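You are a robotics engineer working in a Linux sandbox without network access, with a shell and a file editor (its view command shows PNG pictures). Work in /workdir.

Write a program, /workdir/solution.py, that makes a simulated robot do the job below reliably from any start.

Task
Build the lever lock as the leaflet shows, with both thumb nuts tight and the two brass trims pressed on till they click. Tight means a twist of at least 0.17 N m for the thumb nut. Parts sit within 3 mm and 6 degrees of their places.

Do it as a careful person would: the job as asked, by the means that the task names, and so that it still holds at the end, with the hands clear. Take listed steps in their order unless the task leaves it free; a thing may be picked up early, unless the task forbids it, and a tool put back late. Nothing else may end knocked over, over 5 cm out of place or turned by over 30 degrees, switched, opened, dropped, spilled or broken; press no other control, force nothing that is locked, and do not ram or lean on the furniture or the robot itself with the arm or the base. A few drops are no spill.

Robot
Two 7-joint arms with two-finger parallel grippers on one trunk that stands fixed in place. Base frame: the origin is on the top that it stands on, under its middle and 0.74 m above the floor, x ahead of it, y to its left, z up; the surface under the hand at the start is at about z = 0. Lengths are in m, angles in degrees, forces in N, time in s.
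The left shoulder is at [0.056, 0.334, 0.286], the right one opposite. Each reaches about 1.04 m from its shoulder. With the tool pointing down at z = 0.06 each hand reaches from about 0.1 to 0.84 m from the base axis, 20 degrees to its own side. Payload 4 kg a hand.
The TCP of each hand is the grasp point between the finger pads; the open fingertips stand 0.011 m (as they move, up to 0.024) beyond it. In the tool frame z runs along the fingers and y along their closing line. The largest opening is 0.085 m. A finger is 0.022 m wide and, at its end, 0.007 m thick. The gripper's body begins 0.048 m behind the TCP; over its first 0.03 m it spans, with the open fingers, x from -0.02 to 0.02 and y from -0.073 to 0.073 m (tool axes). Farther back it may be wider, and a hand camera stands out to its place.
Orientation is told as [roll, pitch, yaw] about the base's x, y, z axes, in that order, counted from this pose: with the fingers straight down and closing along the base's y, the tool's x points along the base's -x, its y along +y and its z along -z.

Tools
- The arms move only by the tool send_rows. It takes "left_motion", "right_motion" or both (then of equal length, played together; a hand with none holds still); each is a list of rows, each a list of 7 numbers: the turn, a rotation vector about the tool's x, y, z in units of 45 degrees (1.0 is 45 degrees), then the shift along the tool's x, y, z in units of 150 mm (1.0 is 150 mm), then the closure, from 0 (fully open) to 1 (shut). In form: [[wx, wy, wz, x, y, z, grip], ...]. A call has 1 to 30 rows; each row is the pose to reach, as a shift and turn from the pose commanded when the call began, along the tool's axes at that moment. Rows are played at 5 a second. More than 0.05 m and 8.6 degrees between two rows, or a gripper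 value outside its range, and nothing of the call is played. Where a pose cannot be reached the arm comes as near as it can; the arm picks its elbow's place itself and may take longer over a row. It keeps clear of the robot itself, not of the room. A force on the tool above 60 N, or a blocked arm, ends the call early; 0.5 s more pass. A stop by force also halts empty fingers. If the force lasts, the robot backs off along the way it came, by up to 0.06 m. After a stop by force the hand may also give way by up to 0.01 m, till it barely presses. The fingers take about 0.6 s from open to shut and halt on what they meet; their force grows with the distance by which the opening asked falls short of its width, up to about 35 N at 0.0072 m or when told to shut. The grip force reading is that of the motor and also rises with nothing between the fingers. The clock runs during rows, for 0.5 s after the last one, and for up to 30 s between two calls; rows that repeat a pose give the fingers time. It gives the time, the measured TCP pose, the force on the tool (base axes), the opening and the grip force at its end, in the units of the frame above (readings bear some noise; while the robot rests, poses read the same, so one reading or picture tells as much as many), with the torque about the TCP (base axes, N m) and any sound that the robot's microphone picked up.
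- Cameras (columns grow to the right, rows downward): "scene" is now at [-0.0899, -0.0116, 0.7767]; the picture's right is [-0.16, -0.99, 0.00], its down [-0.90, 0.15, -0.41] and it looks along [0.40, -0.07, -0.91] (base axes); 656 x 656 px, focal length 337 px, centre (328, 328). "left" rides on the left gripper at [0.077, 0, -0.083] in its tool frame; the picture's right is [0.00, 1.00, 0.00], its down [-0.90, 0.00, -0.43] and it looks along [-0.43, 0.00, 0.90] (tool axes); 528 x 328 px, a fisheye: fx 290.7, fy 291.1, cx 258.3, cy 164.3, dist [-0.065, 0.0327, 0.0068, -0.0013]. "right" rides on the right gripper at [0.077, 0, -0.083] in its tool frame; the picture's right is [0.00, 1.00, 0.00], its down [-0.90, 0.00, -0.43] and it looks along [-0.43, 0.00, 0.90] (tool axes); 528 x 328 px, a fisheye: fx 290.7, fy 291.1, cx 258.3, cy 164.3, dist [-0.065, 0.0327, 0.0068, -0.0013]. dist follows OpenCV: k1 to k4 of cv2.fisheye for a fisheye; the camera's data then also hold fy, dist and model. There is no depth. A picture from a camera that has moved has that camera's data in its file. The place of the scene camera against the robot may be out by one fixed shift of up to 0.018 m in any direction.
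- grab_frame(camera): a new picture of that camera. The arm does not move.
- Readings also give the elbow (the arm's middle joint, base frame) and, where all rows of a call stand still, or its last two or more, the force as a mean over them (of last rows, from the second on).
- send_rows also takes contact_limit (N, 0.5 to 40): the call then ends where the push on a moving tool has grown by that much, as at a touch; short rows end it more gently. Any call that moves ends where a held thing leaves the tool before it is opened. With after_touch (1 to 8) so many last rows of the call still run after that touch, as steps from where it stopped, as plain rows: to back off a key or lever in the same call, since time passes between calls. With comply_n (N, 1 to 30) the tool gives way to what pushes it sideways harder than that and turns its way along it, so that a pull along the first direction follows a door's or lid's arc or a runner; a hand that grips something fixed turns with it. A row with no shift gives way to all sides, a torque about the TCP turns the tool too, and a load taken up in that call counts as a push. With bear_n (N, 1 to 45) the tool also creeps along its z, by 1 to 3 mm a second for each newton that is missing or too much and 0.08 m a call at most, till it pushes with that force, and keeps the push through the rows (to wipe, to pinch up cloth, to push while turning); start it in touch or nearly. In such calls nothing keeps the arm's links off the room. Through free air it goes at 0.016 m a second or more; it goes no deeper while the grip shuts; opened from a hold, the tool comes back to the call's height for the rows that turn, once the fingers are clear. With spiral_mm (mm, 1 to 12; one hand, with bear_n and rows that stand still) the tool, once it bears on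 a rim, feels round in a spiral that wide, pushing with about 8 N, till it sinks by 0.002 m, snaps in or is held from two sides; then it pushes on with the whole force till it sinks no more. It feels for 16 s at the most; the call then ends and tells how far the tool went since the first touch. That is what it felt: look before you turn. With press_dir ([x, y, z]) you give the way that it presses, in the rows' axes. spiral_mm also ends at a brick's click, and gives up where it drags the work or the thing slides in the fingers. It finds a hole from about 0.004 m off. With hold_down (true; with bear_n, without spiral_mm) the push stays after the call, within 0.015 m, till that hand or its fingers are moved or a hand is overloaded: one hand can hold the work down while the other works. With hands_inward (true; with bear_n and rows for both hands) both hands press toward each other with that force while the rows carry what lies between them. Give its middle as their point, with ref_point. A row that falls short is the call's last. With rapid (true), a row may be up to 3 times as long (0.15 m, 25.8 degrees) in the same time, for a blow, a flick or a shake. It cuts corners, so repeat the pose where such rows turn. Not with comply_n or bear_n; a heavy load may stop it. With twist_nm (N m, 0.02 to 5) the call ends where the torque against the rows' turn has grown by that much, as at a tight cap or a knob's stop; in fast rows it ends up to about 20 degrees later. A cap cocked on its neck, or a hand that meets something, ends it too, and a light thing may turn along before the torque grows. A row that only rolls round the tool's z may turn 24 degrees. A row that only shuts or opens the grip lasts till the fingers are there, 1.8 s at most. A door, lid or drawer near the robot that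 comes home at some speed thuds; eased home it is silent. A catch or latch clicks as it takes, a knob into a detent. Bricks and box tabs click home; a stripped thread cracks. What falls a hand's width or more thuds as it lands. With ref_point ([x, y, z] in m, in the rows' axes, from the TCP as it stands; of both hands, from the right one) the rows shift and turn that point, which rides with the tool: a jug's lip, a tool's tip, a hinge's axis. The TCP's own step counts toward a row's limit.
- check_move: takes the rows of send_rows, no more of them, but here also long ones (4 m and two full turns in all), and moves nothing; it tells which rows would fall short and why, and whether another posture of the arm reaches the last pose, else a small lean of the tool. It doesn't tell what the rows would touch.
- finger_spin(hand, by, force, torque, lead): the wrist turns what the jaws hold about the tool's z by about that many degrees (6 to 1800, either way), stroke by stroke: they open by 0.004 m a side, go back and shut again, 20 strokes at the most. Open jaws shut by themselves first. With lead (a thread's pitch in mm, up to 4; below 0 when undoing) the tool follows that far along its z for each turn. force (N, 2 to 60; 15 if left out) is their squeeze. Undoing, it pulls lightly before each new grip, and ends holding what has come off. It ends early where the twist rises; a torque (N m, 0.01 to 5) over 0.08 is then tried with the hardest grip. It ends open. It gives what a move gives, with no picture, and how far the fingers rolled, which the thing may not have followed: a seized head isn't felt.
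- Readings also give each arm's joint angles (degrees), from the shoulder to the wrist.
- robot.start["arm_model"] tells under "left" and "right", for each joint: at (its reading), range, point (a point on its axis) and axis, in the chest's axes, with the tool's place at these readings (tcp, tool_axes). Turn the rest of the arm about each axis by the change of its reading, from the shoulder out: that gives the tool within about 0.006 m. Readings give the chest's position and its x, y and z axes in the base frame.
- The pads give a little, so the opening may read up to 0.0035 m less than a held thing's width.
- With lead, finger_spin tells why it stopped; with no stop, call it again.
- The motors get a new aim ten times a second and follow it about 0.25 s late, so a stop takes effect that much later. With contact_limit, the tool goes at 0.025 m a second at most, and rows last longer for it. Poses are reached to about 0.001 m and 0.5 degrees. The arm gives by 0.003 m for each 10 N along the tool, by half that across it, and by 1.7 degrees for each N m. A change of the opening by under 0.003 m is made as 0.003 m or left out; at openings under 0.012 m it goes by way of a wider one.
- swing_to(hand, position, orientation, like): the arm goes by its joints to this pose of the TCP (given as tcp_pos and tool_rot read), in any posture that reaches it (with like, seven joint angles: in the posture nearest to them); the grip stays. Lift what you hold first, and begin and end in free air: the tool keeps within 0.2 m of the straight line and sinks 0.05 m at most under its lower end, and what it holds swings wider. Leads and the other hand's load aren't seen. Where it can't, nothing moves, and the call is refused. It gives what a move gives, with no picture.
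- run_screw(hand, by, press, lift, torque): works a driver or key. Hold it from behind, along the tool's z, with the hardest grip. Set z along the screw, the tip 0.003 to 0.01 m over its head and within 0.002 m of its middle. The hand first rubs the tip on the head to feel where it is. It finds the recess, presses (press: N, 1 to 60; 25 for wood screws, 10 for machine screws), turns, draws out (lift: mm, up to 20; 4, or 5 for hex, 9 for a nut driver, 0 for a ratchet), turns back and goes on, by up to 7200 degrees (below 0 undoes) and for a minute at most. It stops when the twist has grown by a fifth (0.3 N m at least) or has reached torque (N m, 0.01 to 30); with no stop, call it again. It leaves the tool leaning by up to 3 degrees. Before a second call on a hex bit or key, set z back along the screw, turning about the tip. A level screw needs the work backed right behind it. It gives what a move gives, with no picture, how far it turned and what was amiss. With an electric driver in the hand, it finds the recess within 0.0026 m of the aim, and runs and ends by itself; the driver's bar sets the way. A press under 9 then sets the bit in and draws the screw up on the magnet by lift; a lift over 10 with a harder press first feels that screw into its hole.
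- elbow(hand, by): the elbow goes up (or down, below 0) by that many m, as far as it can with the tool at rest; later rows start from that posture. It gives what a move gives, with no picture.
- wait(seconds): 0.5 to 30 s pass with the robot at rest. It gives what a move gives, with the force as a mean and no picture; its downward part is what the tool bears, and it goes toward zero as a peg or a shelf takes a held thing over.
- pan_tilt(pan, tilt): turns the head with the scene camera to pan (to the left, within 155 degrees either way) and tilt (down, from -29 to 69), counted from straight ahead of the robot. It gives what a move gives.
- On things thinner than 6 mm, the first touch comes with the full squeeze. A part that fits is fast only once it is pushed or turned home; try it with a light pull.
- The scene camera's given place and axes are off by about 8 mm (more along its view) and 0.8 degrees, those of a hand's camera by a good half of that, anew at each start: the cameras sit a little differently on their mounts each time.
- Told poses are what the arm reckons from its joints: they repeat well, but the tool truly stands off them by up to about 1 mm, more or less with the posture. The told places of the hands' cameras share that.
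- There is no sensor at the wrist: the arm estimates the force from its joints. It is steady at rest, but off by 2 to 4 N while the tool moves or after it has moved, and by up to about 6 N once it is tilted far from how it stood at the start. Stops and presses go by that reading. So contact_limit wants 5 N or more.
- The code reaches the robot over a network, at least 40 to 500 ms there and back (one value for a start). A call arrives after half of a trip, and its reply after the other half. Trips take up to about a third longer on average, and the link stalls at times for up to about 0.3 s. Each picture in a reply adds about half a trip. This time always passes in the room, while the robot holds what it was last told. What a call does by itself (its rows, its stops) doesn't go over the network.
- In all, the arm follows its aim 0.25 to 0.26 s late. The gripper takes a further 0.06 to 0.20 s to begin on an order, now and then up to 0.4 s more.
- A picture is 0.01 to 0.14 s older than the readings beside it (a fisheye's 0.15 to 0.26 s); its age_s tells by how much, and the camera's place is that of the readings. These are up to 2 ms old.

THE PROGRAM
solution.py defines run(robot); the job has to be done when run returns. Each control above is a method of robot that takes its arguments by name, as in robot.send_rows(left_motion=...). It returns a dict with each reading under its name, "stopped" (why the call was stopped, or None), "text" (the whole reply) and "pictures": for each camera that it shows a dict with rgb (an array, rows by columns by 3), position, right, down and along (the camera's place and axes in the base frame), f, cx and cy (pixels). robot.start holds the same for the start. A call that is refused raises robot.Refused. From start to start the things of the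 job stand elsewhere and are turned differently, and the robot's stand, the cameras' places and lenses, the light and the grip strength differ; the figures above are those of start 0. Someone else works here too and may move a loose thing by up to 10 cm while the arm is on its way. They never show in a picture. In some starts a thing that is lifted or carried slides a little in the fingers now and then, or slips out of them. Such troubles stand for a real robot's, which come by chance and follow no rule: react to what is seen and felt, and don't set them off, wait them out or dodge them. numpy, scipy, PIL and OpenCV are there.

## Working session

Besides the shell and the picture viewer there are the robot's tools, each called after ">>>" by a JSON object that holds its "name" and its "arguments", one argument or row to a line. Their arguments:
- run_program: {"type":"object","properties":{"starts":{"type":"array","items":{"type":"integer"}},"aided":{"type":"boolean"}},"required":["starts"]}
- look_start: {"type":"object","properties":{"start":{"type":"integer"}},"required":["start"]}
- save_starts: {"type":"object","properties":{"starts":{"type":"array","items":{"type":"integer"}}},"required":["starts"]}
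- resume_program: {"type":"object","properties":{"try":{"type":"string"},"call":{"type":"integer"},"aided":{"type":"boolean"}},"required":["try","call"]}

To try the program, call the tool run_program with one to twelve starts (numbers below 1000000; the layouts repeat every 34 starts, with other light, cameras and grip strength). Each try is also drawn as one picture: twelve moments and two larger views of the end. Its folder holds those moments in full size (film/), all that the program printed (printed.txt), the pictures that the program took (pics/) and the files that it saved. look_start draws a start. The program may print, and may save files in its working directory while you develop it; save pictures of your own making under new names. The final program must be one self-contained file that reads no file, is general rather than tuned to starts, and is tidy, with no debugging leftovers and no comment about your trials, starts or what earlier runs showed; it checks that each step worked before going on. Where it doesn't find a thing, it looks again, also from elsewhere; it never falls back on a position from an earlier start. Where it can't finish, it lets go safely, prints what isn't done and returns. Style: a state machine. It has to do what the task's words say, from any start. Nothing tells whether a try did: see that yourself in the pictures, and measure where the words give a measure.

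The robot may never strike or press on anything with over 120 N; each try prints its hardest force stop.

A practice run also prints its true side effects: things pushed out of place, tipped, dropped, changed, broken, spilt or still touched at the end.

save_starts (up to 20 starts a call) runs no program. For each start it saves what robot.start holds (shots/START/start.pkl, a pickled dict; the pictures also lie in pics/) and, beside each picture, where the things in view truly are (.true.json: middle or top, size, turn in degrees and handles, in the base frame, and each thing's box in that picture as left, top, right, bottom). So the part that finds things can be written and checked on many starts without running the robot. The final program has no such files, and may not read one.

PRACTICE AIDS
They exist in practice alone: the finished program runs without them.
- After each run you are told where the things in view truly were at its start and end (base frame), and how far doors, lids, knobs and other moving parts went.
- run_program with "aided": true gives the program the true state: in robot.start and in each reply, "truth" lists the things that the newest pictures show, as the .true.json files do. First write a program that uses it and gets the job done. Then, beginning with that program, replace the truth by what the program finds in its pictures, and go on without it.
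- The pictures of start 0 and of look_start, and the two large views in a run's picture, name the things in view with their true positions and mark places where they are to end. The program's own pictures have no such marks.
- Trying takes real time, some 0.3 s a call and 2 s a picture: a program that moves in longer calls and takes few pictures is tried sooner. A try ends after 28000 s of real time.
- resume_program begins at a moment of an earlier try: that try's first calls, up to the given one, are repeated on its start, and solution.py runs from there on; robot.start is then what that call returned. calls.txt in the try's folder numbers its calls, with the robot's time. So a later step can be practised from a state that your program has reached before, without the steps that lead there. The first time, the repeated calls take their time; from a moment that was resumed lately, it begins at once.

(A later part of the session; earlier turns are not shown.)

```bash
cd /workdir; cat src/40_finding.py
```

```text
# ----------------------------------------------------------------------------------------------
# Finding things in pictures
# ----------------------------------------------------------------------------------------------

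def case_guesses(picture):
    """Poses at which the picture may show the case, the likeliest first."""
    tiles = np.array(list(itertools.product(range(-100, 900, 130), range(-900, 950, 130), [0])), float)
    tiles = tiles[picture.inside(picture.project(tiles), 10)]
    found = [match(picture, CASE_OUTLINE, [planar(*tile, yaw) for yaw in range(0, 180, 6)], 75)[0] for tile in tiles]
    guesses = []
    for _, pose in sorted(found, key=lambda item: -item[0])[:5]:
        for flip in (0, 180):
            near = match(picture, CASE, [pose @ turn(z=flip + yaw) for yaw in (-3, 0, 3)], 12)[0][1]
            near = fit([picture], CASE, near, [10, 10, 3, 0, 0, 10])
            guesses.append((agreement(picture, CASE, near) + 0.15 * paper_behind(picture, near), near))
    return sorted(guesses, key=lambda item: -item[0])


def paper_behind(picture, case):
    """How bright the picture is where the leaflet stands behind a case in this pose, from 0 to 1."""
    x, z = np.meshgrid(np.linspace(-180, 180, 19), np.linspace(10, 150, 8))
    pixels = picture.project(apply(case, np.dstack([x, LEAFLET_FOOT + z * np.tan(LEAFLET_SLOPE), z])))
    return float(np.median(picture.sample(pixels).min(2))) / 255


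def locate(picture, shape, poses, radius, tint=None, others=(), step=10.0, tries=3):
    """The likeliest few poses of a thing that lies within `radius` of one of these, which are `step` degrees apart."""
    found = []
    for score, pose in match(picture, shape, poses, radius, tint)[:tries]:
        if score < 0.45 and len(poses) > 1 and tint is not None:
            break
        middle = apply(pose, shape.points.mean(0))
        about = [planar(*middle, yaw) @ shift(*-middle) @ pose for yaw in np.array([-0.4, -0.2, 0, 0.2, 0.4]) * step]
        pose = match(picture, shape, about, 6, tint)[0][1] if step else pose
        found.append(fit([picture], shape, pose, [2, 2, 0, 0, 0, 3], shift(*middle), others))
    return found


def large_things(picture, shape):
    """Poses at which a large flat thing may lie anywhere in the picture."""
    rough = match(picture.levelled(2.5), shape, [planar(*picture.eye[:2], 0, yaw) for yaw in range(0, 360, 5)], 330)
    return [locate(picture, shape, [pose @ turn(z=flip) for flip in (0, 180)], 20, step=8, tries=1)[0] for _, pose in rough[:2]]


def patches(picture, colour, taken=0):
    """Points on the bench where the picture shows patches of this colour outside the `taken` pixels, the clearest first."""
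    thinnest = np.ones([int({"coil": 3, "steel": 7}.get(colour, 4) / picture.grain) + 1] * 2)
    smooth = cv2.GaussianBlur(cv2.morphologyEx(picture.tint(colour) * (1 - taken), cv2.MORPH_OPEN, thinnest), (0, 0), 3 / picture.grain)
    rows, columns = np.nonzero((smooth == cv2.dilate(smooth, np.ones((5, 5)))) & (smooth > 0.25))
    order = np.argsort(-smooth[rows, columns])
    points = picture.on_plane(np.c_[columns, rows][order].astype(float), 12)
    return spaced(points[length(points - picture.eye) < 480], 18)


def lying_keys(picture, heights):
    """Points at which the picture may show the key lying flat at one of these heights, the likeliest first."""
    poses = [planar(*picture.eye[:2], z, yaw) @ rest for z in heights for rest in KEY.rests for yaw in range(0, 360, 8)]
    return spaced([apply(pose, KEY.middle) for _, pose in match(picture.levelled(1.5), KEY.shape, poses, 200)], 25)


def meet(pictures, kind, pose, radius):
    """Slides the part over each picture and puts it where the lines of sight meet; gives a score and that pose."""
    middle, scores, points = apply(pose, kind.shape.points.mean(0)), [], []
    for picture in pictures:
        score, moved = (match(picture, kind.shape, [pose], radius, picture.tint(kind.colour)) or [(0, pose)])[0]
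        scores.append(score)
        points.append(middle + (moved - pose)[:3, 3])
    rays = unit(np.array(points) - [picture.eye for picture in pictures])
    across = 1.002 * np.eye(3) - rays[:, None] * rays[..., None]
    point = np.linalg.solve(across.sum(0), np.einsum("nij,nj->i", across, points))
    miss = length(np.einsum("nij,nj->ni", across, point - points)).max()
    return np.mean(scores) - 0.04 * max(0, miss - 1), shift(*(point - middle)) @ pose


def attitudes(pictures, kind, point, radius, count):
    """The likeliest poses of a part that lies anyhow near the point: each on one of its sides, and tilted to fit best."""
    sides = [planar(*point, yaw) @ side @ shift(*-kind.middle) for side in kind.sides
             for yaw in np.arange(0, 360 / (kind.turns if abs(side[2, 2]) > 0.9 else 1), np.clip(400 / kind.radius, 8, 20))]
    begun = []
    for _, pose in sorted((meet(pictures, kind, pose, radius) for pose in sides), key=lambda item: -item[0]):
        if len(begun) < count and all(apart(pose @ twin, old)[1] > 35 for old in begun for twin in kind.twins):
            begun.append(pose)
            best = meet(pictures, kind, pose, 5)
            for angle, axis in itertools.product((22, 14, 8), np.eye(3)):
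                tilted = (best[1] @ kind.turned(*axis * way) for way in (angle, -angle))
                best = max(best, *(meet(pictures, kind, pose, 4) for pose in tilted), key=lambda item: item[0])
            yield pose, best[1]


def settled(kind, pose, relief):
    """The pose near this one in which the part lies lowest on the relief."""
    middle = apply(pose, kind.middle)
    tilts = Rotation.from_rotvec(grid(np.arange(-12, 13), np.arange(-12, 13), 0), degrees=True)
    points = (apply(pose, kind.shape.points[::2]) - middle) @ tilts.as_matrix().transpose(0, 2, 1)
    sinks = relief.headroom(points * (0.93, 0.93, 1) + middle)
    best = np.argmax(sinks - 0.3 * tilts.magnitude())
    return shift(*middle - sinks[best] * UP) @ turn(*tilts[best].as_rotvec(degrees=True)) @ shift(*-middle) @ pose


def likeness(picture, kind, pose, others=()):
    """How well the picture bears out a part in this pose, by its edges and its colour: 0 to 1."""
    shown = picture.shows(apply(pose, kind.shape.points[::4]), others).mean()
    edges = agreement(picture, kind.shape, pose, others)
    if kind in BOARDS:
        top = np.dstack(np.meshgrid(*np.linspace(kind.shape.low, kind.shape.high, 12)[1:-1, :2].T, BOARD))
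        red, _, blue = np.moveaxis(picture.sample(picture.project(apply(pose, top))), 2, 0)
        edges *= np.interp(np.mean(red > 1.25 * blue), (0.2, 0.5), (0.5, 1.05))
    if shown < 0.3 or kind.colour is None:
        return (1.5 if kind is KEY else 1.3) * edges * min(1.0, 0.2 + shown)
    body, tint = picture.silhouette(kind.shape, pose), picture.tint(kind.colour)
    rim = int(2 * picture.focal[0] / length(pose[:3, 3] - picture.eye)) + 1
    around = cv2.dilate(body, None, iterations=2 * rim) > cv2.dilate(body, None, iterations=rim // 2)
    colour = tint[body > 0].mean() - (0.5 if kind is FOLLOWER else 1) * tint[around].mean()
    return float(colour if kind is SPRING else (edges + colour) / 2) * min(1.0, 0.2 + shown)


def mottling(picture, pose):
    """How unevenly the top of a nut in this pose is lit; 0 if that face is not in sight."""
    points = np.concatenate([np.c_[arc(0, 0, radius), np.full(36, 13)] for radius in np.linspace(5, 9.2, 7)])
    points = points[picture.shows(apply(pose, points), [(NUT.shape, pose)])]
    if len(points) < 100:
        return 0.0
    light = np.log(picture.sample(picture.project(apply(pose, points))).mean(1) + 20)
    x, y, _ = points.T
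    terms = np.c_[np.ones(len(x)), x, y, x * x - y * y, x * y]
    return np.std(light - terms @ np.linalg.lstsq(terms, light, rcond=None)[0])


def evidence(pictures, kind, pose, others):
    """How well the pictures bear out a part in this pose. Either way up a nut has much the same outline, but its top is plain."""
    worth = np.mean([likeness(picture, kind, pose, others) for picture in pictures])
    if kind is NUT and len(pictures) > 1 and tilt_of(pose) < 45:
        worth -= np.interp(max(mottling(picture, pose) for picture in pictures), (0.012, 0.035), (0, 0.25))
    return worth


def see_case(picture, guess, radius, others=(), shape=CASE):
    """The case's pose in the picture, sought within `radius` of the guess, and how well it fits."""
    if radius:
        yaws = np.arange(-(radius // 6), radius // 6 + 1) * 2
        guess = match(picture, CASE, [guess @ turn(z=yaw) for yaw in yaws], radius)[0][1]
    for spread in ([5, 5, 3, 0.5, 0.5, 3], [2, 2, 1, 0.3, 0.3, 1]):
        guess = fit([picture], shape, guess, spread, others=others)
    return guess, agreement(picture, shape, guess, others)


def see_spindle(pictures, held):
    """How far the held knob is turned from this pose, by the tip of its square spindle in these pictures.

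    The spindle mirrors its surroundings: its faces, the edge between them and the ground have other colours in each."""
    first, pose = pictures[0], pictures[0].tool @ held
    if not first.shows(apply(pose, [(0, 0, 0), (0, 0, 3)]), [(KNOB_HEAD, pose)]).all():
        return 0.0
    near, head = (cv2.dilate(first.silhouette(shape, pose), None, iterations=margin)
                  for shape, margin in ((KNOB_SPINDLE, 3), (KNOB_HEAD, 2)))
    pixels, axis = np.argwhere(near > head)[:, ::-1], 10 * pose[:3, 2]
    light = np.hstack([(picture.image[near > head] / picture.image[near > head].mean()) ** 1.6 for picture in pictures])

    def misfit(values):
        yaw, across, down, swell, sharpness = values
        tip = apply(pose @ turn(z=yaw), KNOB_SPINDLE.solids[0][0][0])
        tip = np.roll(tip, 1 - np.argmin(length(tip - first.eye)), 0)[:3]
        corners = first.project(np.r_[tip[:1] + axis, tip, tip[:0:-1] + axis]) + (across, down)
        normals = unit(corners[1:] - corners[[0, 1, 2, 3, 2]])[:, ::-1] * (-1, 1)
        beyond = np.tanh(np.exp(sharpness) * (pixels @ normals.T - np.sum(corners[1:] * normals, 1) - swell * (np.arange(5) < 4)))
        body = np.prod((1 - beyond[:, :4]) / 2, 1, keepdims=True)
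        terms = np.c_[(1 - body) * np.c_[np.ones(len(pixels)), pixels - corners[2]], body * beyond[:, 4:] ** np.arange(3)]
        return np.r_[(light - terms @ np.linalg.lstsq(terms, light, rcond=None)[0]).ravel(), 0.15 * values[3:]]

    fits = (least_squares(misfit, [yaw, 0, 0, 0, 0], x_scale=[5, 1, 1, 1, 1], loss="soft_l1", f_scale=0.04, max_nfev=25)
            for yaw in (-30, -8, 8, 30))
    return wrap(min(fits, key=lambda result: result.cost).x[0], 90)


def see_held(picture, kind, held, trust):
    """The pose, in the tool's axes, of a part that was last known to be held in the given one; and how well it fits.

    A pose to which it may have slid must fit better by `trust`. The key shows too little of itself to tell."""
    grip, before = picture.tool @ shift(z=tip_depth(picture.opening) - 5), picture.tool @ held
    guesses = [before] if kind is KEY else [before, *slides(picture, kind.shape, before, grip)]
    fits = [fit([picture], kind.shape, guess, [1, 0.4, 0.7, 0.5, 1, 2], grip) for guess in guesses]
    worths = [likeness(picture, kind, pose) + trust * (rank == 0) for rank, pose in enumerate(fits)]
    note("held", np.array(worths))
    pose = fits[np.argmax(worths)]
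    if kind is KNOB:
        pose = pose @ turn(z=yaw_of(inverse(pose) @ before))
    return inverse(picture.tool) @ pose, max(worths)


class Part:
    """A part as it was last seen, from where, and how sure that sighting is.

    One that has `strayed` need not rest in its usual way; `views` are the close pictures taken of it where it lies."""

    def __init__(self, kind, pose, worth=1.0, eye=None, strayed=False):
        self.kind, self.pose, self.worth, self.strayed, self.views = kind, pose, worth, strayed, []
        self.eye = self.middle + 200 * UP if eye is None else eye

    @property
    def distance(self):
        return length(self.eye - self.middle)

    def seated(self, height):
        """The pose on the same line of sight in which the part rests at this height."""
        ray = self.eye - self.middle
        return shift(*ray * (height - apply(self.pose, self.kind.shape.points)[:, 2].min()) / ray[2]) @ self.pose

    @property
    def middle(self):
        return apply(self.pose, self.kind.middle)

    @property
    def points(self):
        return apply(self.pose, self.kind.shape.points[::3])

    def covers(self, picture, point):
        """Whether the picture shows this part where it would show the point."""
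        return Delaunay(picture.project(self.points)).find_simplex(picture.project(point)) >= 0

    def overlaps(self, other):
        gap = length(self.middle - other.middle)
        if self.strayed or other.strayed:
            return self.kind is other.kind and gap < self.kind.radius
        if gap > self.kind.radius + other.kind.radius or (self.kind in BOARDS) != (other.kind in BOARDS):
            return False
        return any(np.mean(Delaunay(a.points[:, :2]).find_simplex(b.points[:, :2]) >= 0) > 0.2
                   for a, b in ((self, other), (other, self)))


class Bench:
    """What is known of the bench: the case with the parts fitted so far, the boards and the loose parts."""

    SURE, DOUBTFUL = 0.55, 0.3

    def __init__(self, case, room):
        self.case, self.room = case, room
        self.fitted, self.loose, self.refuted, self.strayed = [], [], [], None

    @property
    def wanted(self):
        return BOARDS + [kind for kind, _ in STEPS[len(self.fitted):]]

    def of_kind(self, *kinds):
        return [part for part in self.loose if part.kind in kinds]

    def missing(self):
        """The kinds of which not all parts have been seen for sure."""
        sure = [part.kind for part in self.loose if part.worth > self.SURE]
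        return [kind for kind in dict.fromkeys(self.wanted) if sure.count(kind) < self.wanted.count(kind)]

    def lock(self):
        """The case and the fitted parts, as shapes with their poses."""
        return [(CASE, self.case), *((kind.shape, pose) for kind, pose in self.fitted_in_place())]

    def fitted_in_place(self):
        return [(kind, self.case @ place) for kind, place in self.fitted]

    def assembly(self):
        return Assembly([(CASE, np.eye(4)), *((kind.shape, place) for kind, place in self.fitted)])

    def spots(self):
        """A grid of points over the part of the bench where parts may lie."""
        spots = apply(self.case, grid(range(-480, 401, 30), range(-330, 391, 30), 8))
        return spots[(self.room.workplace(spots) > 10) & (self.room.robot(spots) > 10)]

    def things(self, without=None):
        """The lock and the loose parts, as shapes with their poses."""
        return self.lock() + [(part.kind.shape, part.pose) for part in self.loose if part is not without]

    def ours(self, points):
        """Which points lie on this kit's share of the bench."""
        x, y, _ = np.moveaxis(apply(self.room.back, points), -1, 0)
        return (x > -500) & (x < 410) & (y > -365) & (self.room.workplace(points) > -5) & (self.room.robot(points) > 0)

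    def in_case(self, points):
        return np.all(np.abs(apply(inverse(self.case), points)[..., :2]) < (85, 73), -1)

    def support(self, kind, eye, point):
        """The heights at which a part seen from the eye in line with the point may rest, the likeliest first."""
        for board in self.of_kind(*BOARDS):
            top, shape = 2 * BOARD if board.kind is LEVER_BOARD and kind in LEVERS else BOARD, board.kind.shape
            share = (top + kind.middle[2] - point[2]) / (eye[2] - point[2])
            local = apply(inverse(board.pose), point + (eye - point) * share)
            inside = min(*(local - shape.low)[:2], *(shape.high - local)[:2])
            if inside > -4:
                return [top] if inside > 4 else [top, 0]
        return [0]

    def share_shown(self, picture, part):
        points = part.points[::5]
        tall = [(other.kind.shape, other.pose) for other in self.of_kind(KEY, KNOB) if other is not part]
        return np.mean(picture.shows(points, [(CASE, self.case), *tall]) & self.room.in_sight(picture.eye, points, picture.balls))

    def rate(self, picture, kind, pose):
        part = Part(kind, pose, 0.0, picture.eye)
        if self.ours(part.points).mean() > 0.6 and self.in_case(part.points).mean() < 0.3:
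            clear = self.room.in_sight(picture.eye, part.points[::5], picture.balls).mean()
            part.worth = likeness(picture, kind, pose, [(CASE, self.case)]) * (1 + clear) / 2
        return part

    def track(self, picture, part):
        """The part as the picture shows it, if it has hardly moved."""
        kind = part.kind
        if kind is KEY and tilt_of(part.pose) < 20 and self.of_kind(KEY_BOARD):
            pose = self.of_kind(KEY_BOARD)[0].pose @ KEY_STAND
            return self.rate(picture, KEY, fit([picture], KEY.shape, pose, [0.5, 0.5, 0, 0, 0, 1]))
        pose = locate(picture, kind.shape, [part.pose], 6, picture.tint(kind.colour), [(CASE, self.case)], step=8 if kind.radius > 30 else 20)[0]
        return self.rate(picture, kind, pose)

    def recognise(self, picture, kind, point):
        """The part of this kind that best explains the patch at the point."""
        found = [Part(kind, np.eye(4), 0.0)]
        for height, (rank, rest) in itertools.product(self.support(kind, picture.eye, point), enumerate(kind.rests)):
            turns = kind.turns if abs(rest[2, 2]) > 0.99 else 1
            yaws = np.arange(0, 360 / turns, 15 if kind.radius < 25 else 10) if turns < ROUND else [0]
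            middle = picture.on_plane(picture.project(point), height + apply(rest, kind.middle)[2])
            poses = [planar(*middle[:2], height, yaw) @ rest for yaw in yaws]
            for pose in locate(picture, kind.shape, poses, kind.radius, picture.tint(kind.colour), [(CASE, self.case)],
                               step=12 * (turns < ROUND), tries=2):
                found.append(self.rate(picture, kind, pose))
                found[-1].worth -= 0.05 * (rank > 0)
        return max(found, key=lambda part: part.worth)

    def measure(self, picture, part):
        """The part as this close picture shows it, together with the earlier ones if it has not moved since."""
        now = self.track(picture, part)
        if part.kind.colour:
            anew = self.recognise(picture, part.kind, part.middle)
            now = anew if anew.worth > now.worth + 0.02 else now
        now.views = [picture, *(part.views if length(now.middle - part.middle) < 6 else [])]
        if len(now.views) > 1:
            now.pose = fit(now.views, part.kind.shape, now.pose, [2, 2, 0, 0, 0, 3], shift(*now.middle), [(CASE, self.case)])
        return now

    def confirm(self, picture, part):
        """The part, whose pose is well known, as this picture shows it."""
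        pose = fit([picture], part.kind.shape, part.pose, [1.5, 1.5, 0, 0, 0, 2], shift(*part.middle), self.lock())
        return Part(part.kind, pose, likeness(picture, part.kind, pose, self.lock()))

    def work_out(self, pictures, kind, point, radius, count=6, without=None):
        """The part that best explains what the pictures show near the point, if it may lie anyhow and on anything."""
        things = self.lock() + [(part.kind.shape, part.pose) for part in self.loose
                                if part.worth > self.SURE and not part.strayed and part is not without]
        relief, found = Relief(point, things), []

        def weigh(pose, at_rest):
            for spread in [[2, 2, 0.3, 0, 0, 4]] if at_rest else [[3, 3, 3, 6, 6, 6]] * 2:
                pose = fit(pictures, kind.shape, pose, spread, shift(*apply(pose, kind.middle)), things)
            if kind is SPRING:
                pose = pose @ kind.turned(x=-np.degrees(np.arctan2(pose[2, 1], pose[2, 2])))
            part = Part(kind, pose, 0.06 * at_rest - 0.04 * (kind.tilt(pose) > 140), pictures[-1].eye, strayed=True)
            sunk, gap = np.mean(relief.headroom(part.points[:, None]) < -2), relief.headroom(part.points, 1.5)
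            part.worth += evidence(pictures, kind, pose, things)
            part.worth -= 0.8 * sunk + np.clip(0.015 * (gap - 2), 0, 0.25) + np.mean(~self.ours(part.points))
            found.append(part)

        def weigh_both(plain, tilted):
            weigh(tilted, False)
            for pose in (plain, found[-1].pose):
                weigh(meet(pictures[:1], kind, settled(kind, pose, relief), 6)[1], True)

        for poses in attitudes(pictures, kind, point, radius, count):
            weigh_both(*poses)
        if kind is KEY:
            weigh_both(*[max(found, key=lambda part: part.worth).pose @ turn(z=180)] * 2)
        return max(found, key=lambda part: part.worth)

    def identify(self, pictures, part):
        """The part as these close pictures show it: as it was thought to lie, or anyhow near there or at a lead.

        The key stands only in a hole, and then shows so little that it is taken to be there until the fingers miss it."""
        kind, pose, lock = part.kind, part.pose, self.lock()
        if kind is KEY and tilt_of(pose) < 45:
            for hole in self.case @ dict(STEPS)[KEY], *(board.pose @ KEY_STAND for board in self.of_kind(KEY_BOARD)):
                if length((hole - pose)[:2, 3]) < 12 and not self.refutals(standing := Part(KEY, hole, strayed=True)):
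                    return standing
            pose = level(pose, pose[2, 3]) @ KEY.rests[0]
        pose = fit(pictures, kind.shape, pose, [2, 2, 0, 0, 0, 4], shift(*apply(pose, kind.middle)), lock)
        found = [Part(kind, pose, evidence(pictures, kind, pose, lock), pictures[-1].eye, strayed=True)]
        for point in spaced([part.middle, *itertools.islice(self.leads(pictures[0], kind), 4)], 25):
            found.append(self.work_out(pictures, kind, point, 22, without=part))
            if max(sighting.worth for sighting in found) > (0.8 if kind is KEY else 0.65):
                break
        note("identify", np.array([sighting.worth for sighting in found]))
        return max(found, key=lambda sighting: sighting.worth - 0.15 * self.refutals(sighting))

    def sits(self, pictures, kind, place):
        """The pose, in the case's axes, in which the pictures show the part in its place; None if they do not."""
        others, found = self.lock(), []
        for picture in pictures:
            case, _ = see_case(picture, self.case, 0, [(kind.shape, self.case @ place)], self.assembly())
            pose = fit([picture], kind.shape, case @ place, [1.5, 1.5, 0.5, 0.5, 0.5, 3], others=others)
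            worth = agreement(picture, kind.shape, pose, others) + likeness(picture, kind, pose, others)
            note("sits", worth, (inverse(case @ place) @ pose)[:3, 3], rotation_vector(inverse(case @ place) @ pose))
            show(picture, [(self.assembly(), case), (kind.shape, pose)])
            found.append((worth, level(inverse(case) @ pose, place[2, 3])))
        worth, pose = max(found, key=lambda item: item[0])
        least = 1.15 if kind in (*LEVERS, *TRIMS, COVER) else 0.75
        return pose if worth > least and np.all(apart(pose, place) < (2.6, 5)) else None

    def leads(self, picture, kind):
        """Points at which the picture may show a part of this kind that has strayed, the likeliest first."""
        if kind is COVER:
            points = [apply(pose, kind.middle) for pose in large_things(picture, kind.shape)]
        elif kind is KEY:
            points = lying_keys(picture, (2, LID + 3))[:6]
        else:
            known = self.fitted_in_place() + [(part.kind, part.pose) for part in self.loose if part.worth > self.SURE]
            alike = {"brass": "yellow", "yellow": "brass"}.get(kind.colour), kind.colour
            masks = [picture.silhouette(other.shape, pose) for other, pose in known if other.colour and other.colour in alike]
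            taken = cv2.dilate(np.max([0 * picture.rgb[..., 0], *masks], 0), None, iterations=3)
            points = patches(picture, kind.colour, taken)
        for point in points:
            ray = picture.on_plane(picture.project(point), np.arange(80.0, 5, -2)[:, None])
            point = ray[np.argmax(np.r_[Relief(point, self.things()).headroom(ray[:-1, None]) < 6, True])]
            if self.ours(point) and self.room.in_sight(picture.eye, point[None], picture.balls) and picture.shows(point[None]):
                yield point

    def search(self, picture, kinds):
        """Adds the parts of these kinds that the picture shows in places not yet accounted for."""
        for kind in kinds:
            if kind is KEY and self.of_kind(KEY_BOARD):
                self.add([self.track(picture, Part(KEY, KEY_STAND))])
            if kind is self.strayed:
                self.add([self.work_out([picture], kind, point, min(kind.radius, 40), 3)
                          for point in itertools.islice(self.leads(picture, kind), 5)])
            if kind.colour is None and kind is not KEY:
                self.add([self.rate(picture, kind, pose) for pose in large_things(picture, kind.shape)])
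        for colour in COLOURS:
            if any(kind.colour == colour for kind in kinds):
                alike = [kind for kind in dict.fromkeys(self.wanted) if kind.colour == colour]
                points = patches(picture, colour)
                points = points[self.ours(points) & ~self.in_case(points) & picture.shows(points, [(CASE, self.case)])]
                for point in points[self.room.in_sight(picture.eye, points, picture.balls)][:12]:
                    sure = [part for part in self.loose if part.worth > self.SURE and part.kind not in BOARDS]
                    if not any(part.covers(picture, point) for part in sure):
                        self.add([self.recognise(picture, kind, point) for kind in alike])

    def add(self, sightings):
        """Keeps the surest sightings that do not overlap, as many of each kind as are wanted."""
        for part in sightings:
            part.strayed = part.kind is self.strayed
        sightings, self.loose = self.loose + sightings, []
        for part in sorted(sightings, key=lambda part: -part.worth):
            room = self.wanted.count(part.kind) > len(self.of_kind(part.kind))
            if room and part.worth > self.DOUBTFUL + 0.25 * self.refutals(part) and not any(map(part.overlaps, self.loose)):
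                self.loose.append(part)

    def refutals(self, part):
        """How often a sighting like this one has proved false."""
        return sum((old.kind, old.strayed) == (part.kind, part.strayed) and length(old.middle - part.middle) < 15
                   for old in self.refuted)

    def replace(self, part, *parts):
        self.loose = [*parts, *(other for other in self.loose if other is not part)]

    def refute(self, part):
        """Forgets a part that is not where it was thought to be."""
        self.replace(part)
        self.refuted.append(part)

    def observe(self, picture, known=None):
        """Checks the known parts that the picture shows, but for the `known` one, and looks for the missing ones."""
        for part in sorted(self.loose, key=lambda part: part.kind not in BOARDS):
            distance = length(part.middle - picture.eye)
            steady = part is known or part.strayed
            if not steady and distance < max(part.distance, 260) and self.share_shown(picture, part) > 0.85:
                now = self.track(picture, part)
                if now.worth > min(part.worth, self.SURE) and now.distance < part.distance + 40:
                    part.pose, part.worth, part.eye = now.pose, now.worth, now.eye
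                elif now.worth < self.DOUBTFUL + 0.1:
                    part.worth = min(part.worth, self.DOUBTFUL + 0.01)
        sought = []
        while kinds := [kind for kind in self.missing() if kind not in sought]:
            self.search(picture, kinds)
            sought += kinds
        for part in self.loose:
            heights = self.support(part.kind, part.eye, part.middle)
            steady = part is known or part.strayed or part.kind in BOARDS
            if not steady and all(length(part.seated(z) - part.pose).max() > 1 for z in heights):
                part.pose = part.seated(heights[0])
```

```bash
cd /workdir; cat src/25_parts.py; cat src/20_shapes.py
```

```text
# ----------------------------------------------------------------------------------------------
# The kit's parts, each in axes of its own with z up as it sits in the lock
# ----------------------------------------------------------------------------------------------

UPRIGHT, OVER = [np.eye(4)], [turn(x=180)]
ON_SIDE, ON_END = [turn(x=90), turn(x=-90)], [turn(y=90), turn(y=-90)]

# A point that the pads must cover, how far past it they may reach, their closing direction (None for along z)
# and the part's width there.
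Grip = collections.namedtuple("Grip", "point depth yaw width cost", defaults=[0.0])


class Kind:
    """A kind of part.

    `twins` are the turns that leave the part looking the same. `rests` are its attitudes on the bench, the usual
    one first; after a fall it may lie on any of its `sides`, and may then be taken by the `rescue` grips too.
    `drop` is how far over its seat it is let go, where the fingers cannot follow it down; if it meets something
    more than `slack` above that, it has not gone in."""

    def __init__(self, name, colour, shape, grips=(), rescue=(), turns=1, flip=None,
                 rests=UPRIGHT, sides=OVER + ON_SIDE + ON_END, drop=0.0, slack=1.5):
        self.name, self.colour, self.shape, self.grips, self.rescue = name, colour, shape, grips, rescue
        self.turns, self.drop, self.slack = turns, drop, slack
        self.middle = (shape.points.min(0) + shape.points.max(0)) / 2
        self.radius = float(length(shape.points - self.middle).max())
        self.twins = [turn(z=360 / turns * k) for k in range(turns)]
        if flip:
            self.twins += [self.turned(*flip) @ twin for twin in self.twins]
        self.rests, self.sides = [self.resting(attitude) for attitude in rests], []
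        for side in (*rests, *sides):
            if all((old @ twin)[2, :3] @ side[2, :3] < 0.9 for old in self.sides for twin in self.twins):
                self.sides.append(side)

    def turned(self, x=0.0, y=0.0, z=0.0):
        """The turn by this rotation vector round the part's middle."""
        return shift(*self.middle) @ turn(x, y, z) @ shift(*-self.middle)

    def resting(self, attitude):
        """The pose in this attitude with the middle over the origin and the lowest point at z = 0."""
        x, y, _ = apply(attitude, self.middle)
        return shift(-x, -y, -apply(attitude, self.shape.points)[:, 2].min()) @ attitude

    def tilt(self, pose):
        """How far the part in this pose leans from upright."""
        return min(tilt_of(pose @ twin) for twin in self.twins)


def lever(name, notch, gate):
    outline = np.r_[[(-50.9, 12.9), (-50.9, -12.9), (-25, -12.9), (-19, notch), (-9, notch), (-3.5, -12.9), (0, -12.9)],
                    arc(0, 0, 12, -70, 70), [(0, 12.9)]]
    window = [(-40, -4.3), (-32, -4.3), (-32, gate - 2), (-25, gate - 2), (-25, -4.3), (-17, -4.3),
              (-17, 4.3), (-25, 4.3), (-25, gate + 2), (-32, gate + 2), (-32, 4.3), (-40, 4.3)]
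    shape = Shape(prism(outline, 0, LEVER), disc(0, 0, 3.95, 0, LEVER, hole=True), prism(window, 0, LEVER, hole=True))
    edges = (-48, 90, 26, 1), (-36, 90, 26, 0.5), (-26, 90, 26, 0.3), (-1, 90, 26, 1), (-19.5, 0, 63, 2)
    rescue = [*(Grip((x, 0, z), 7, *edge) for x, *edge in edges for z in (0, LEVER)),
              *(Grip((x, y, 2), 8, None, LEVER, 1) for x, y in ((-46, 0), (7, 0), (-30, 8), (-30, -8), (-8, 8), (-8, -6)))]
    return Kind(f"{name} lever", name, shape, [Grip((-36, 0, LEVER), 7, 90, 26)], rescue,
                sides=OVER + ON_SIDE, drop=2.5, slack=1.2)


LEVER = 4.0
ROUND = 24
LEVERS = [lever("red", -11.2, 1.4), lever("blue", -8.1, -2.05), lever("yellow", -10.1, 0.4),
          lever("green", -11.8, 2.25), lever("purple", -8.8, -0.75)]
SPRING = Kind(
    "spring", "coil", Shape(disc(0, 0, 6.4, -16, 16), pose=shift(z=6.4) @ turn(y=90)),
    [Grip((x, 0, 6.4), 5.6, 90, 12.8, abs(x) / 8) for x in (0, 2, -2, 10, -10)] + [Grip((0, 0, 6.4), 5.4, 0, 32, 3)],
    turns=2, sides=ON_END, drop=3, slack=2.5)
LATCH = Kind(
    "latch bolt", "brass",
    Shape(prism([(-63.4, 9.9), (-51.1, -9.9), (-30.4, -9.9), (-30.4, 9.9)], 0, 17.9),
          block(-30.4, 53.9, -3.9, 3.9, 0, 15.8), block(53.9, 61.9, -17.7, 9.8, 0, 15.8)),
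    [Grip((x, 0, 15.8), 13.8, 90, 8, abs(x + 4) / 20) for x in (-6, 8, 22)] + [Grip((-40, 0, 17.9), 15, 90, 19.8, 4)],
    [Grip((x, 0, 8), 7, yaw, width, abs(x + 4) / 20) for x in (-16, -4, 12, 28, 40) for yaw, width in ((90, 8), (None, 15.8))],
    sides=OVER + ON_SIDE, slack=2.6)
SNIB = Kind(
    "snib", "orange",
    Shape(block(-16.8, -2.7, -8.9, 8.9, 0, 20), block(-2.7, 2.7, -5, 5, 0, 20), block(2.7, 11.1, -10.8, 10.8, 0, 20)),
    [Grip((-2.85, 0, 20), 16, 0, 28), Grip((6, 0, 20), 16, 90, 21.6, 3)],
    [Grip((-2.85, 0, 10), 7, 0, 28), Grip((6, 0, 10), 7, 90, 21.6), Grip((-11, 0, 10), 5, 90, 17.8, 1),
     Grip((-2.85, 0, 10), 7, None, 20)], flip=(180, 0, 0), slack=6)
FOLLOWER = Kind(
    "follower", "black",
    Shape(disc(0, 0, 10.9, 0, 22), block(-4.5, 4.5, -4.5, 4.5, 0, 22, hole=True),
          prism(apply(turn(z=114), np.c_[rectangle(10.3, 31, -3.45, 3.45), np.zeros(4)])[:, :2], 6.4, 16.2)),
    [Grip((0, 0, 22), 16, yaw, 21.8, abs(yaw - 24) / 40) for yaw in (24, 4, 44, -16, 64)],
    [*(Grip((0, 0, 11), 7, yaw, 21.8) for yaw in (24, -16, 64)), Grip((0, 0, 11), 7, None, 22, 1),
     *(Grip((0, 0, z), 4, yaw, 21.8, 1) for z in (1.5, 20.5) for yaw in (92, 114, 136))])
DEAD_BOLT = Kind(
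    "dead bolt", "steel",
    Shape(block(-87, -54, -13.9, 13.9, 0, 17.6), block(-54, 12.2, -12, 12, 0, 3.8), disc(0, 0, 3.85, 0, 3.8, hole=True),
          block(-37.9, -33.2, -2.8, 2.8, 3.8, 24.8)),
    [Grip((x, 0, 17.6), 14.6, 90, 28, cost) for x, cost in ((-56, 0), (-70, 1), (-85, 2))]
    + [Grip((-35.5, 0, 24.8), 12, yaw, 5, 4) for yaw in (0, 90)],
    [Grip((x, 0, 9), 7, yaw, width) for x in (-62, -78) for yaw, width in ((90, 28), (None, 17.6))],
    sides=OVER + ON_SIDE, slack=6)
SLEEVE = Kind(
    "sleeve", "white", Shape(*ring(0, 0, 3.5, 7.15, 0, 24.7)),
    [Grip((0, 0, 24.7), 16.7, 90, 14.3), Grip((0, 0, 16), 5, 90, 14.3, 1.5)], [Grip((0, 0, 12.3), 5, None, 24.7, 2)],
    turns=ROUND, flip=(180, 0, 0), rests=UPRIGHT + ON_END[:1], drop=10, slack=4)
BARREL = Kind(
    "key barrel", "brass",
    Shape(prism(np.r_[arc(0, 0, 8.9, -75.4, 255.4), arc(0, 0, 4, 235.8, -55.8)], 0, 22)),
    [Grip((0, 0, 22), 16, yaw, 17.8, abs(yaw) / 40) for yaw in (0, 20, -20, 40, -40)],
    [*(Grip((0, 0, 14), 6, yaw, 17.8) for yaw in range(0, 180, 20)), Grip((0, 0, 11), 6, None, 22, 2)], flip=(0, 180, 0))
HANDLE = block(-36, 5.2, 5.2, 19, PLATE, 16.5)
COVER = Kind(
    "clear plate", None,
    Shape(block(-79.4, 79.4, -59.4, 59.4, 0, PLATE), block(-76.4, 76.4, -56.4, 56.4, PLATE - 0.01, PLATE, hole=True),
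          HANDLE, *ring(*SPINDLE, 17.4, 19.7, PLATE, 4.5),
          prism(arc(-22, -38.1, 14.5, radius_y=19.55), PLATE, 4.5),
          prism(arc(-22, -38.1, 12.55, radius_y=17.6), PLATE, 4.5, hole=True),
          disc(*SPINDLE, 6.85, PLATE - 0.01, PLATE, hole=True),
          *(disc(x, y, 3.46, PLATE - 0.01, PLATE, hole=True) for x, y in STUDS), spacing=2, opaque=Shape(HANDLE)),
    [Grip((-6, 12.1, 16.5), 11.5, 90, 13.8), Grip((-15.4, 12.1, 16.5), 11.5, 0, 41.2, 2)], sides=(), slack=3.5)
NUT = Kind(
    "thumb nut", "brass", Shape(disc(0, 0, 7, 0, 3), disc(0, 0, 11.6, 3, 13), disc(0, 0, 3.2, 0, 13, hole=True)),
    [Grip((0, 0, 13), 10.5, 90, 23.4)], [Grip((0, 0, 8), 6, 90, 23.4), Grip((0, 0, 6.5), 6, None, 13, 1)],
    turns=ROUND, slack=9)
ROUND_TRIM = Kind(
    "round trim", "brass", Shape(*ring(0, 0, 6.8, 16.4, 0, 7.7)),
    [Grip((0, 0, 7.7), 6.7, 90, 33)], [Grip((0, 0, 3.8), 5, 90, 33), Grip((10, 0, 3.8), 6, None, 7.7, 1)],
    turns=ROUND, sides=ON_SIDE, slack=5.5)
OVAL_TRIM = Kind(
    "oval trim", "brass",
    Shape(prism(arc(0, -4.05, 12, radius_y=17), 0, 7.7), prism(keyhole(4.45, 2.8, 13.9), 0, 7.7, hole=True)),
    [Grip((0, -4.05, 7.7), 6.7, 0, 24), Grip((0, -4.05, 7.7), 6.7, 90, 34, 3)],
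    [Grip((0, -4.05, 3.8), 5, yaw, width, 1) for yaw, width in ((0, 24), (90, 34), (None, 7.7))], sides=ON_END, slack=5.5)
KEY = Kind(
    "key", None,
    Shape(prism(arc(0, 59.1, 15.8, radius_y=12.7), -2.4, 2.4), prism(arc(0, 61.7, 8, radius_y=5.7), -2.4, 2.4, hole=True),
          rod(3.4, 0, 46.6), prism([(-3.4, 4.6), (-3.4, 18.6), (-12.3, 18.6), (-12.3, 14.5), (-10.3, 14), (-10.3, 12),
                                    (-13.3, 11.5), (-13.3, 9), (-11.5, 8.5), (-11.5, 4.6)], -1.6, 1.6),
          pose=turn(z=90) @ turn(x=90)),
    [Grip((0, 0, 54), 6, 0, 4.8), *(Grip((x, 0, 59.1), 5, 90, 31.6, 3 + abs(x) / 2) for x in (0, 2.4, -2.4))],
    [Grip((x, 0, z), 5.6, 90, 6.8, (34 - z) / 10) for x in (3.4, -3.4) for z in (31, 34)]
    + [Grip((x, 0, 11), 3.8, 90, 16.7, 2) for x in (1.6, -1.6)],
    rests=ON_END, sides=(), slack=4)
KNOB_SPINDLE = Shape(block(-3.5, 3.5, -3.5, 3.5, 0, 34.6), spacing=0.6)
KNOB_HEAD = Shape(lathe(0, 0, [(10, 34.6), (10, 37.5), (6.3, 39), (6.3, 46.8), (13.5, 49.8), (17.2, 53.8), (18.1, 58.8),
                               (17, 63.8), (14, 66.8), (9, 68)]))
KNOB = Kind(
    "knob", "white", Shape(*KNOB_SPINDLE.solids, *KNOB_HEAD.solids),
    [Grip((0, 0, 58.8), 8.8, yaw, 36, abs(yaw - 45) / 60) for yaw in range(0, 90, 15)] + [Grip((0, 0, 22), 5, 90, 7, 2)],
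    turns=4, rests=[np.eye(4), turn(y=76), turn(y=180)], sides=(), slack=4)

TRIMS = [OVAL_TRIM, ROUND_TRIM]
FELT = [NUT, KEY]
PITCH = 1.0
TIGHT = 0.2

BOARD = 8.0
LEVER_BOARD = Kind(
    "lever board", None,
    Shape(block(-137, 137, -50, 50, 0, BOARD),
          *(block(x - 28, x + 28, y - 8, y + 8, BOARD, 16) for x, y in ((-94, -28), (0, -28), (94, -28), (-94, 28), (0, 28))),
          *(disc(x, y, 1.8, BOARD, 14) for x in (82, 106) for y in (20, 36)), spacing=4))
KEY_BOARD = Kind(
    "key board", None,
    Shape(block(-30, 91, -83, 28, 0, BOARD), block(-14, 14, -17.5, 14.5, BOARD, 33),
          block(47, 75, -14, 14, BOARD, 33), block(57, 65, -4, 4, BOARD, 33, hole=True),
          disc(0, -61, 2.8, BOARD, 18), disc(61, -61, 2.8, BOARD, 18), spacing=2.5))
BOARDS = [LEVER_BOARD, KEY_BOARD]
KEY_STAND = shift(0, 1, BOARD)


# ----------------------------------------------------------------------------------------------
# The leaflet: the parts in their order, with their places in the case's axes
# ----------------------------------------------------------------------------------------------

LID = RIM + PLATE
STEPS = [
    (SPRING, planar(50.1, 35, FLOOR)),
    (LATCH, planar(-32, 35, FLOOR)),
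    (SNIB, planar(78, -32, FLOOR)),
    (FOLLOWER, planar(*SPINDLE, FLOOR)),
    (DEAD_BOLT, planar(*PIVOT, FLOOR)),
    *((kind, planar(*PIVOT, FLOOR + 3.8 + LEVER * layer)) for layer, kind in enumerate(LEVERS)),
    *((SLEEVE, planar(*stud, FLOOR)) for stud in STUDS),
    (BARREL, planar(*KEYHOLE, FLOOR)),
    (COVER, planar(0, 0, RIM)),
    *((NUT, planar(*stud, LID)) for stud in STUDS),
    (OVAL_TRIM, planar(*KEYHOLE, LID)),
    (ROUND_TRIM, planar(*SPINDLE, LID)),
    (KEY, planar(*KEYHOLE, FLOOR)),
    (KNOB, planar(*SPINDLE, FLOOR + 3)),
]


# ----------------------------------------------------------------------------------------------
# The gripper, in the tool's axes
# ----------------------------------------------------------------------------------------------

WIDE = 85.2
DOWN = turn(y=180)
CAMERA_MOUNT = shift(77, 0, -83) @ turn(y=-25.5) @ turn(z=90)


def tip_depth(opening):
    """How far the fingertips stand beyond the TCP; they swing on links 57.5 mm long."""
    return np.sqrt(57.5 ** 2 - (opening / 2 - 5.7) ** 2) - 33.3


def finger_poses(tool, opening):
    return [tool @ turn(z=side) @ shift(0, opening / 2, tip_depth(opening)) for side in (0, 180)]


# One finger, from the middle of its pad's end, a little larger than life: what it may hide.
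FINGER = Shape(block(-12, 12, -0.8, 8.5, -39, 1), block(-9, 9, 8, 14.5, -42, -4),
               block(-21, 21, -8, 35, -62, -37), spacing=5)


# The same finger and the rest of the hand as they are: what they may touch.
FINGER_BODY = Shape(block(-11, 11, 0, 3.7, -38, 0), block(-11, 11, 3.7, 7.5, -38, 0),
                    block(-7.5, 7.5, 7.5, 13.5, -40, -6), block(-19.5, 19.5, -4, 33, -60, -40), spacing=3)
HAND_BODY = Shape(block(-20, 20, -45, 45, -60, -49), block(-20, 20, -8, 8, -60, -49), disc(0, 0, 38, -133, -70),
                  block(30, 99, -14, 14, -115, -83), block(-56, -30, -17, 17, -121, -83),
                  block(30, 84, -46, 46, -175, -132), spacing=8)


@functools.cache
def hand_points(*openings):
    """Points on the hand, with its fingers at each of these openings."""
    fingers = [apply(pose, FINGER_BODY.points) for opening in openings for pose in finger_poses(np.eye(4), opening)]
    return np.concatenate([HAND_BODY.points, *fingers])


@functools.cache
def hand_corners(opening):
    """The forward corners of the blocks of hand and fingers."""
    finger, body = (np.concatenate([rings[1] for rings, _ in shape.solids if len(rings[1]) == 4])
                    for shape in (FINGER_BODY, HAND_BODY))
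    return np.concatenate([body, *(apply(pose, finger) for pose in finger_poses(np.eye(4), opening))])


def open_pads():
    """The rubber and metal layers of both pads with the gripper wide open."""
    half = np.array([(9.45, -28.15), (11, -26.6), (11, 7.6), (7.8, 10.8)])
    outline = np.r_[half, half[::-1] * (-1, 1)]
    layers = [(42.8, 44.45), (44.45, 49.4), (-44.45, -42.8), (-49.4, -44.45)]
    return Shape(*(prism(outline, *layer) for layer in layers), spacing=0.8, pose=turn(x=90))


PADS = open_pads()
PAD_ROOTS = Shape(block(-13, 8, -55, 55, -36, -26), spacing=5)


# ----------------------------------------------------------------------------------------------
# The lock's case. Its axes: x along the long side, y from the keyhole's wall toward the latch.
# ----------------------------------------------------------------------------------------------

FLOOR, RIM, STUD_TOP, PLATE = 22.5, 46.8, 60.3, 3.9
PIVOT, SPINDLE, KEYHOLE = (-8, -8), (28, -8), (-22, -34)
STUDS = (-56, -40), (60, 12)


def pin(x, y, radius, top):
    return lathe(x, y, [(radius, FLOOR), (radius, top - 1.5), (radius - 1, top)])


def ring(x, y, inner, outer, z0, z1):
    return disc(x, y, outer, z0, z1), disc(x, y, inner, z0, z1, hole=True)


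def keyhole(radius, slot, reach):
    start = np.degrees(np.arcsin(slot / radius))
    return np.r_[arc(0, 0, radius, start - 90, 270 - start), [(-slot, -reach), (slot, -reach)]]


CASE = Shape(
    prism(rounded(-86, 86, -74, 74, 3), 0.6, 17.8),
    block(-80, 80, -60, 60, 17.8, FLOOR),
    prism([(-80, -60), (80, -60), (80, -38.1), (76.15, -38.1), (76.15, -56.15), (-76.15, -56.15),
           (-76.15, -22.9), (-80, -22.9)], FLOOR, RIM),
    prism([(80, -26), (80, 60), (-80, 60), (-80, 46), (-76.15, 46), (-76.15, 56.15), (76.15, 56.15),
           (76.15, -26)], FLOOR, RIM),
    block(-80, -76.15, 7, 24.1, FLOOR, RIM),
    *ring(*SPINDLE, 11.4, 14.5, FLOOR, 25.5), *ring(*KEYHOLE, 9.35, 12.3, FLOOR, 25.1),
    block(-23.45, -20.55, -43.3, -39.05, FLOOR, 25.1),
    pin(*PIVOT, 3.45, 47), pin(14.35, 6.8, 2, 34), pin(26.05, 12, 2, 34),
    *(pin(x, y, 3.05, STUD_TOP) for x, y in STUDS),
    block(-35.8, -26.2, 39.8, 45, FLOOR, 30.5), block(-35.8, -26.2, 25.2, 30.3, FLOOR, 30.5),
    block(15.2, 21.3, 39.9, 45.8, FLOOR, 30.6), block(30.7, 33.4, 29.2, 40.8, FLOOR, 25.7),
    block(66.8, 76.15, 27.2, 42.8, FLOOR, 35.4),
    *(block(x - 2.2, x + 2.2, y - 1.3, y + 1.3, FLOOR, 28) for x in (37.5, 62.6) for y in (26.7, 43.5)),
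    *(disc(x, y, 3.35, 17.8, 19.3) for x in (-76.45, 76.45) for y in (-67.2, 67.2)),
    disc(30, -44.1, 3.35, FLOOR, 23.7), disc(-66.2, 15.9, 3.35, FLOOR, 23.7),
    spacing=1.5)
CASE_OUTLINE = Shape(block(-86, 86, -74, 74, 0, 17.8), block(-80, 80, -60, 60, 17.8, RIM),
                     block(-76, 76, -56, 56, FLOOR, RIM, hole=True), spacing=5)
```

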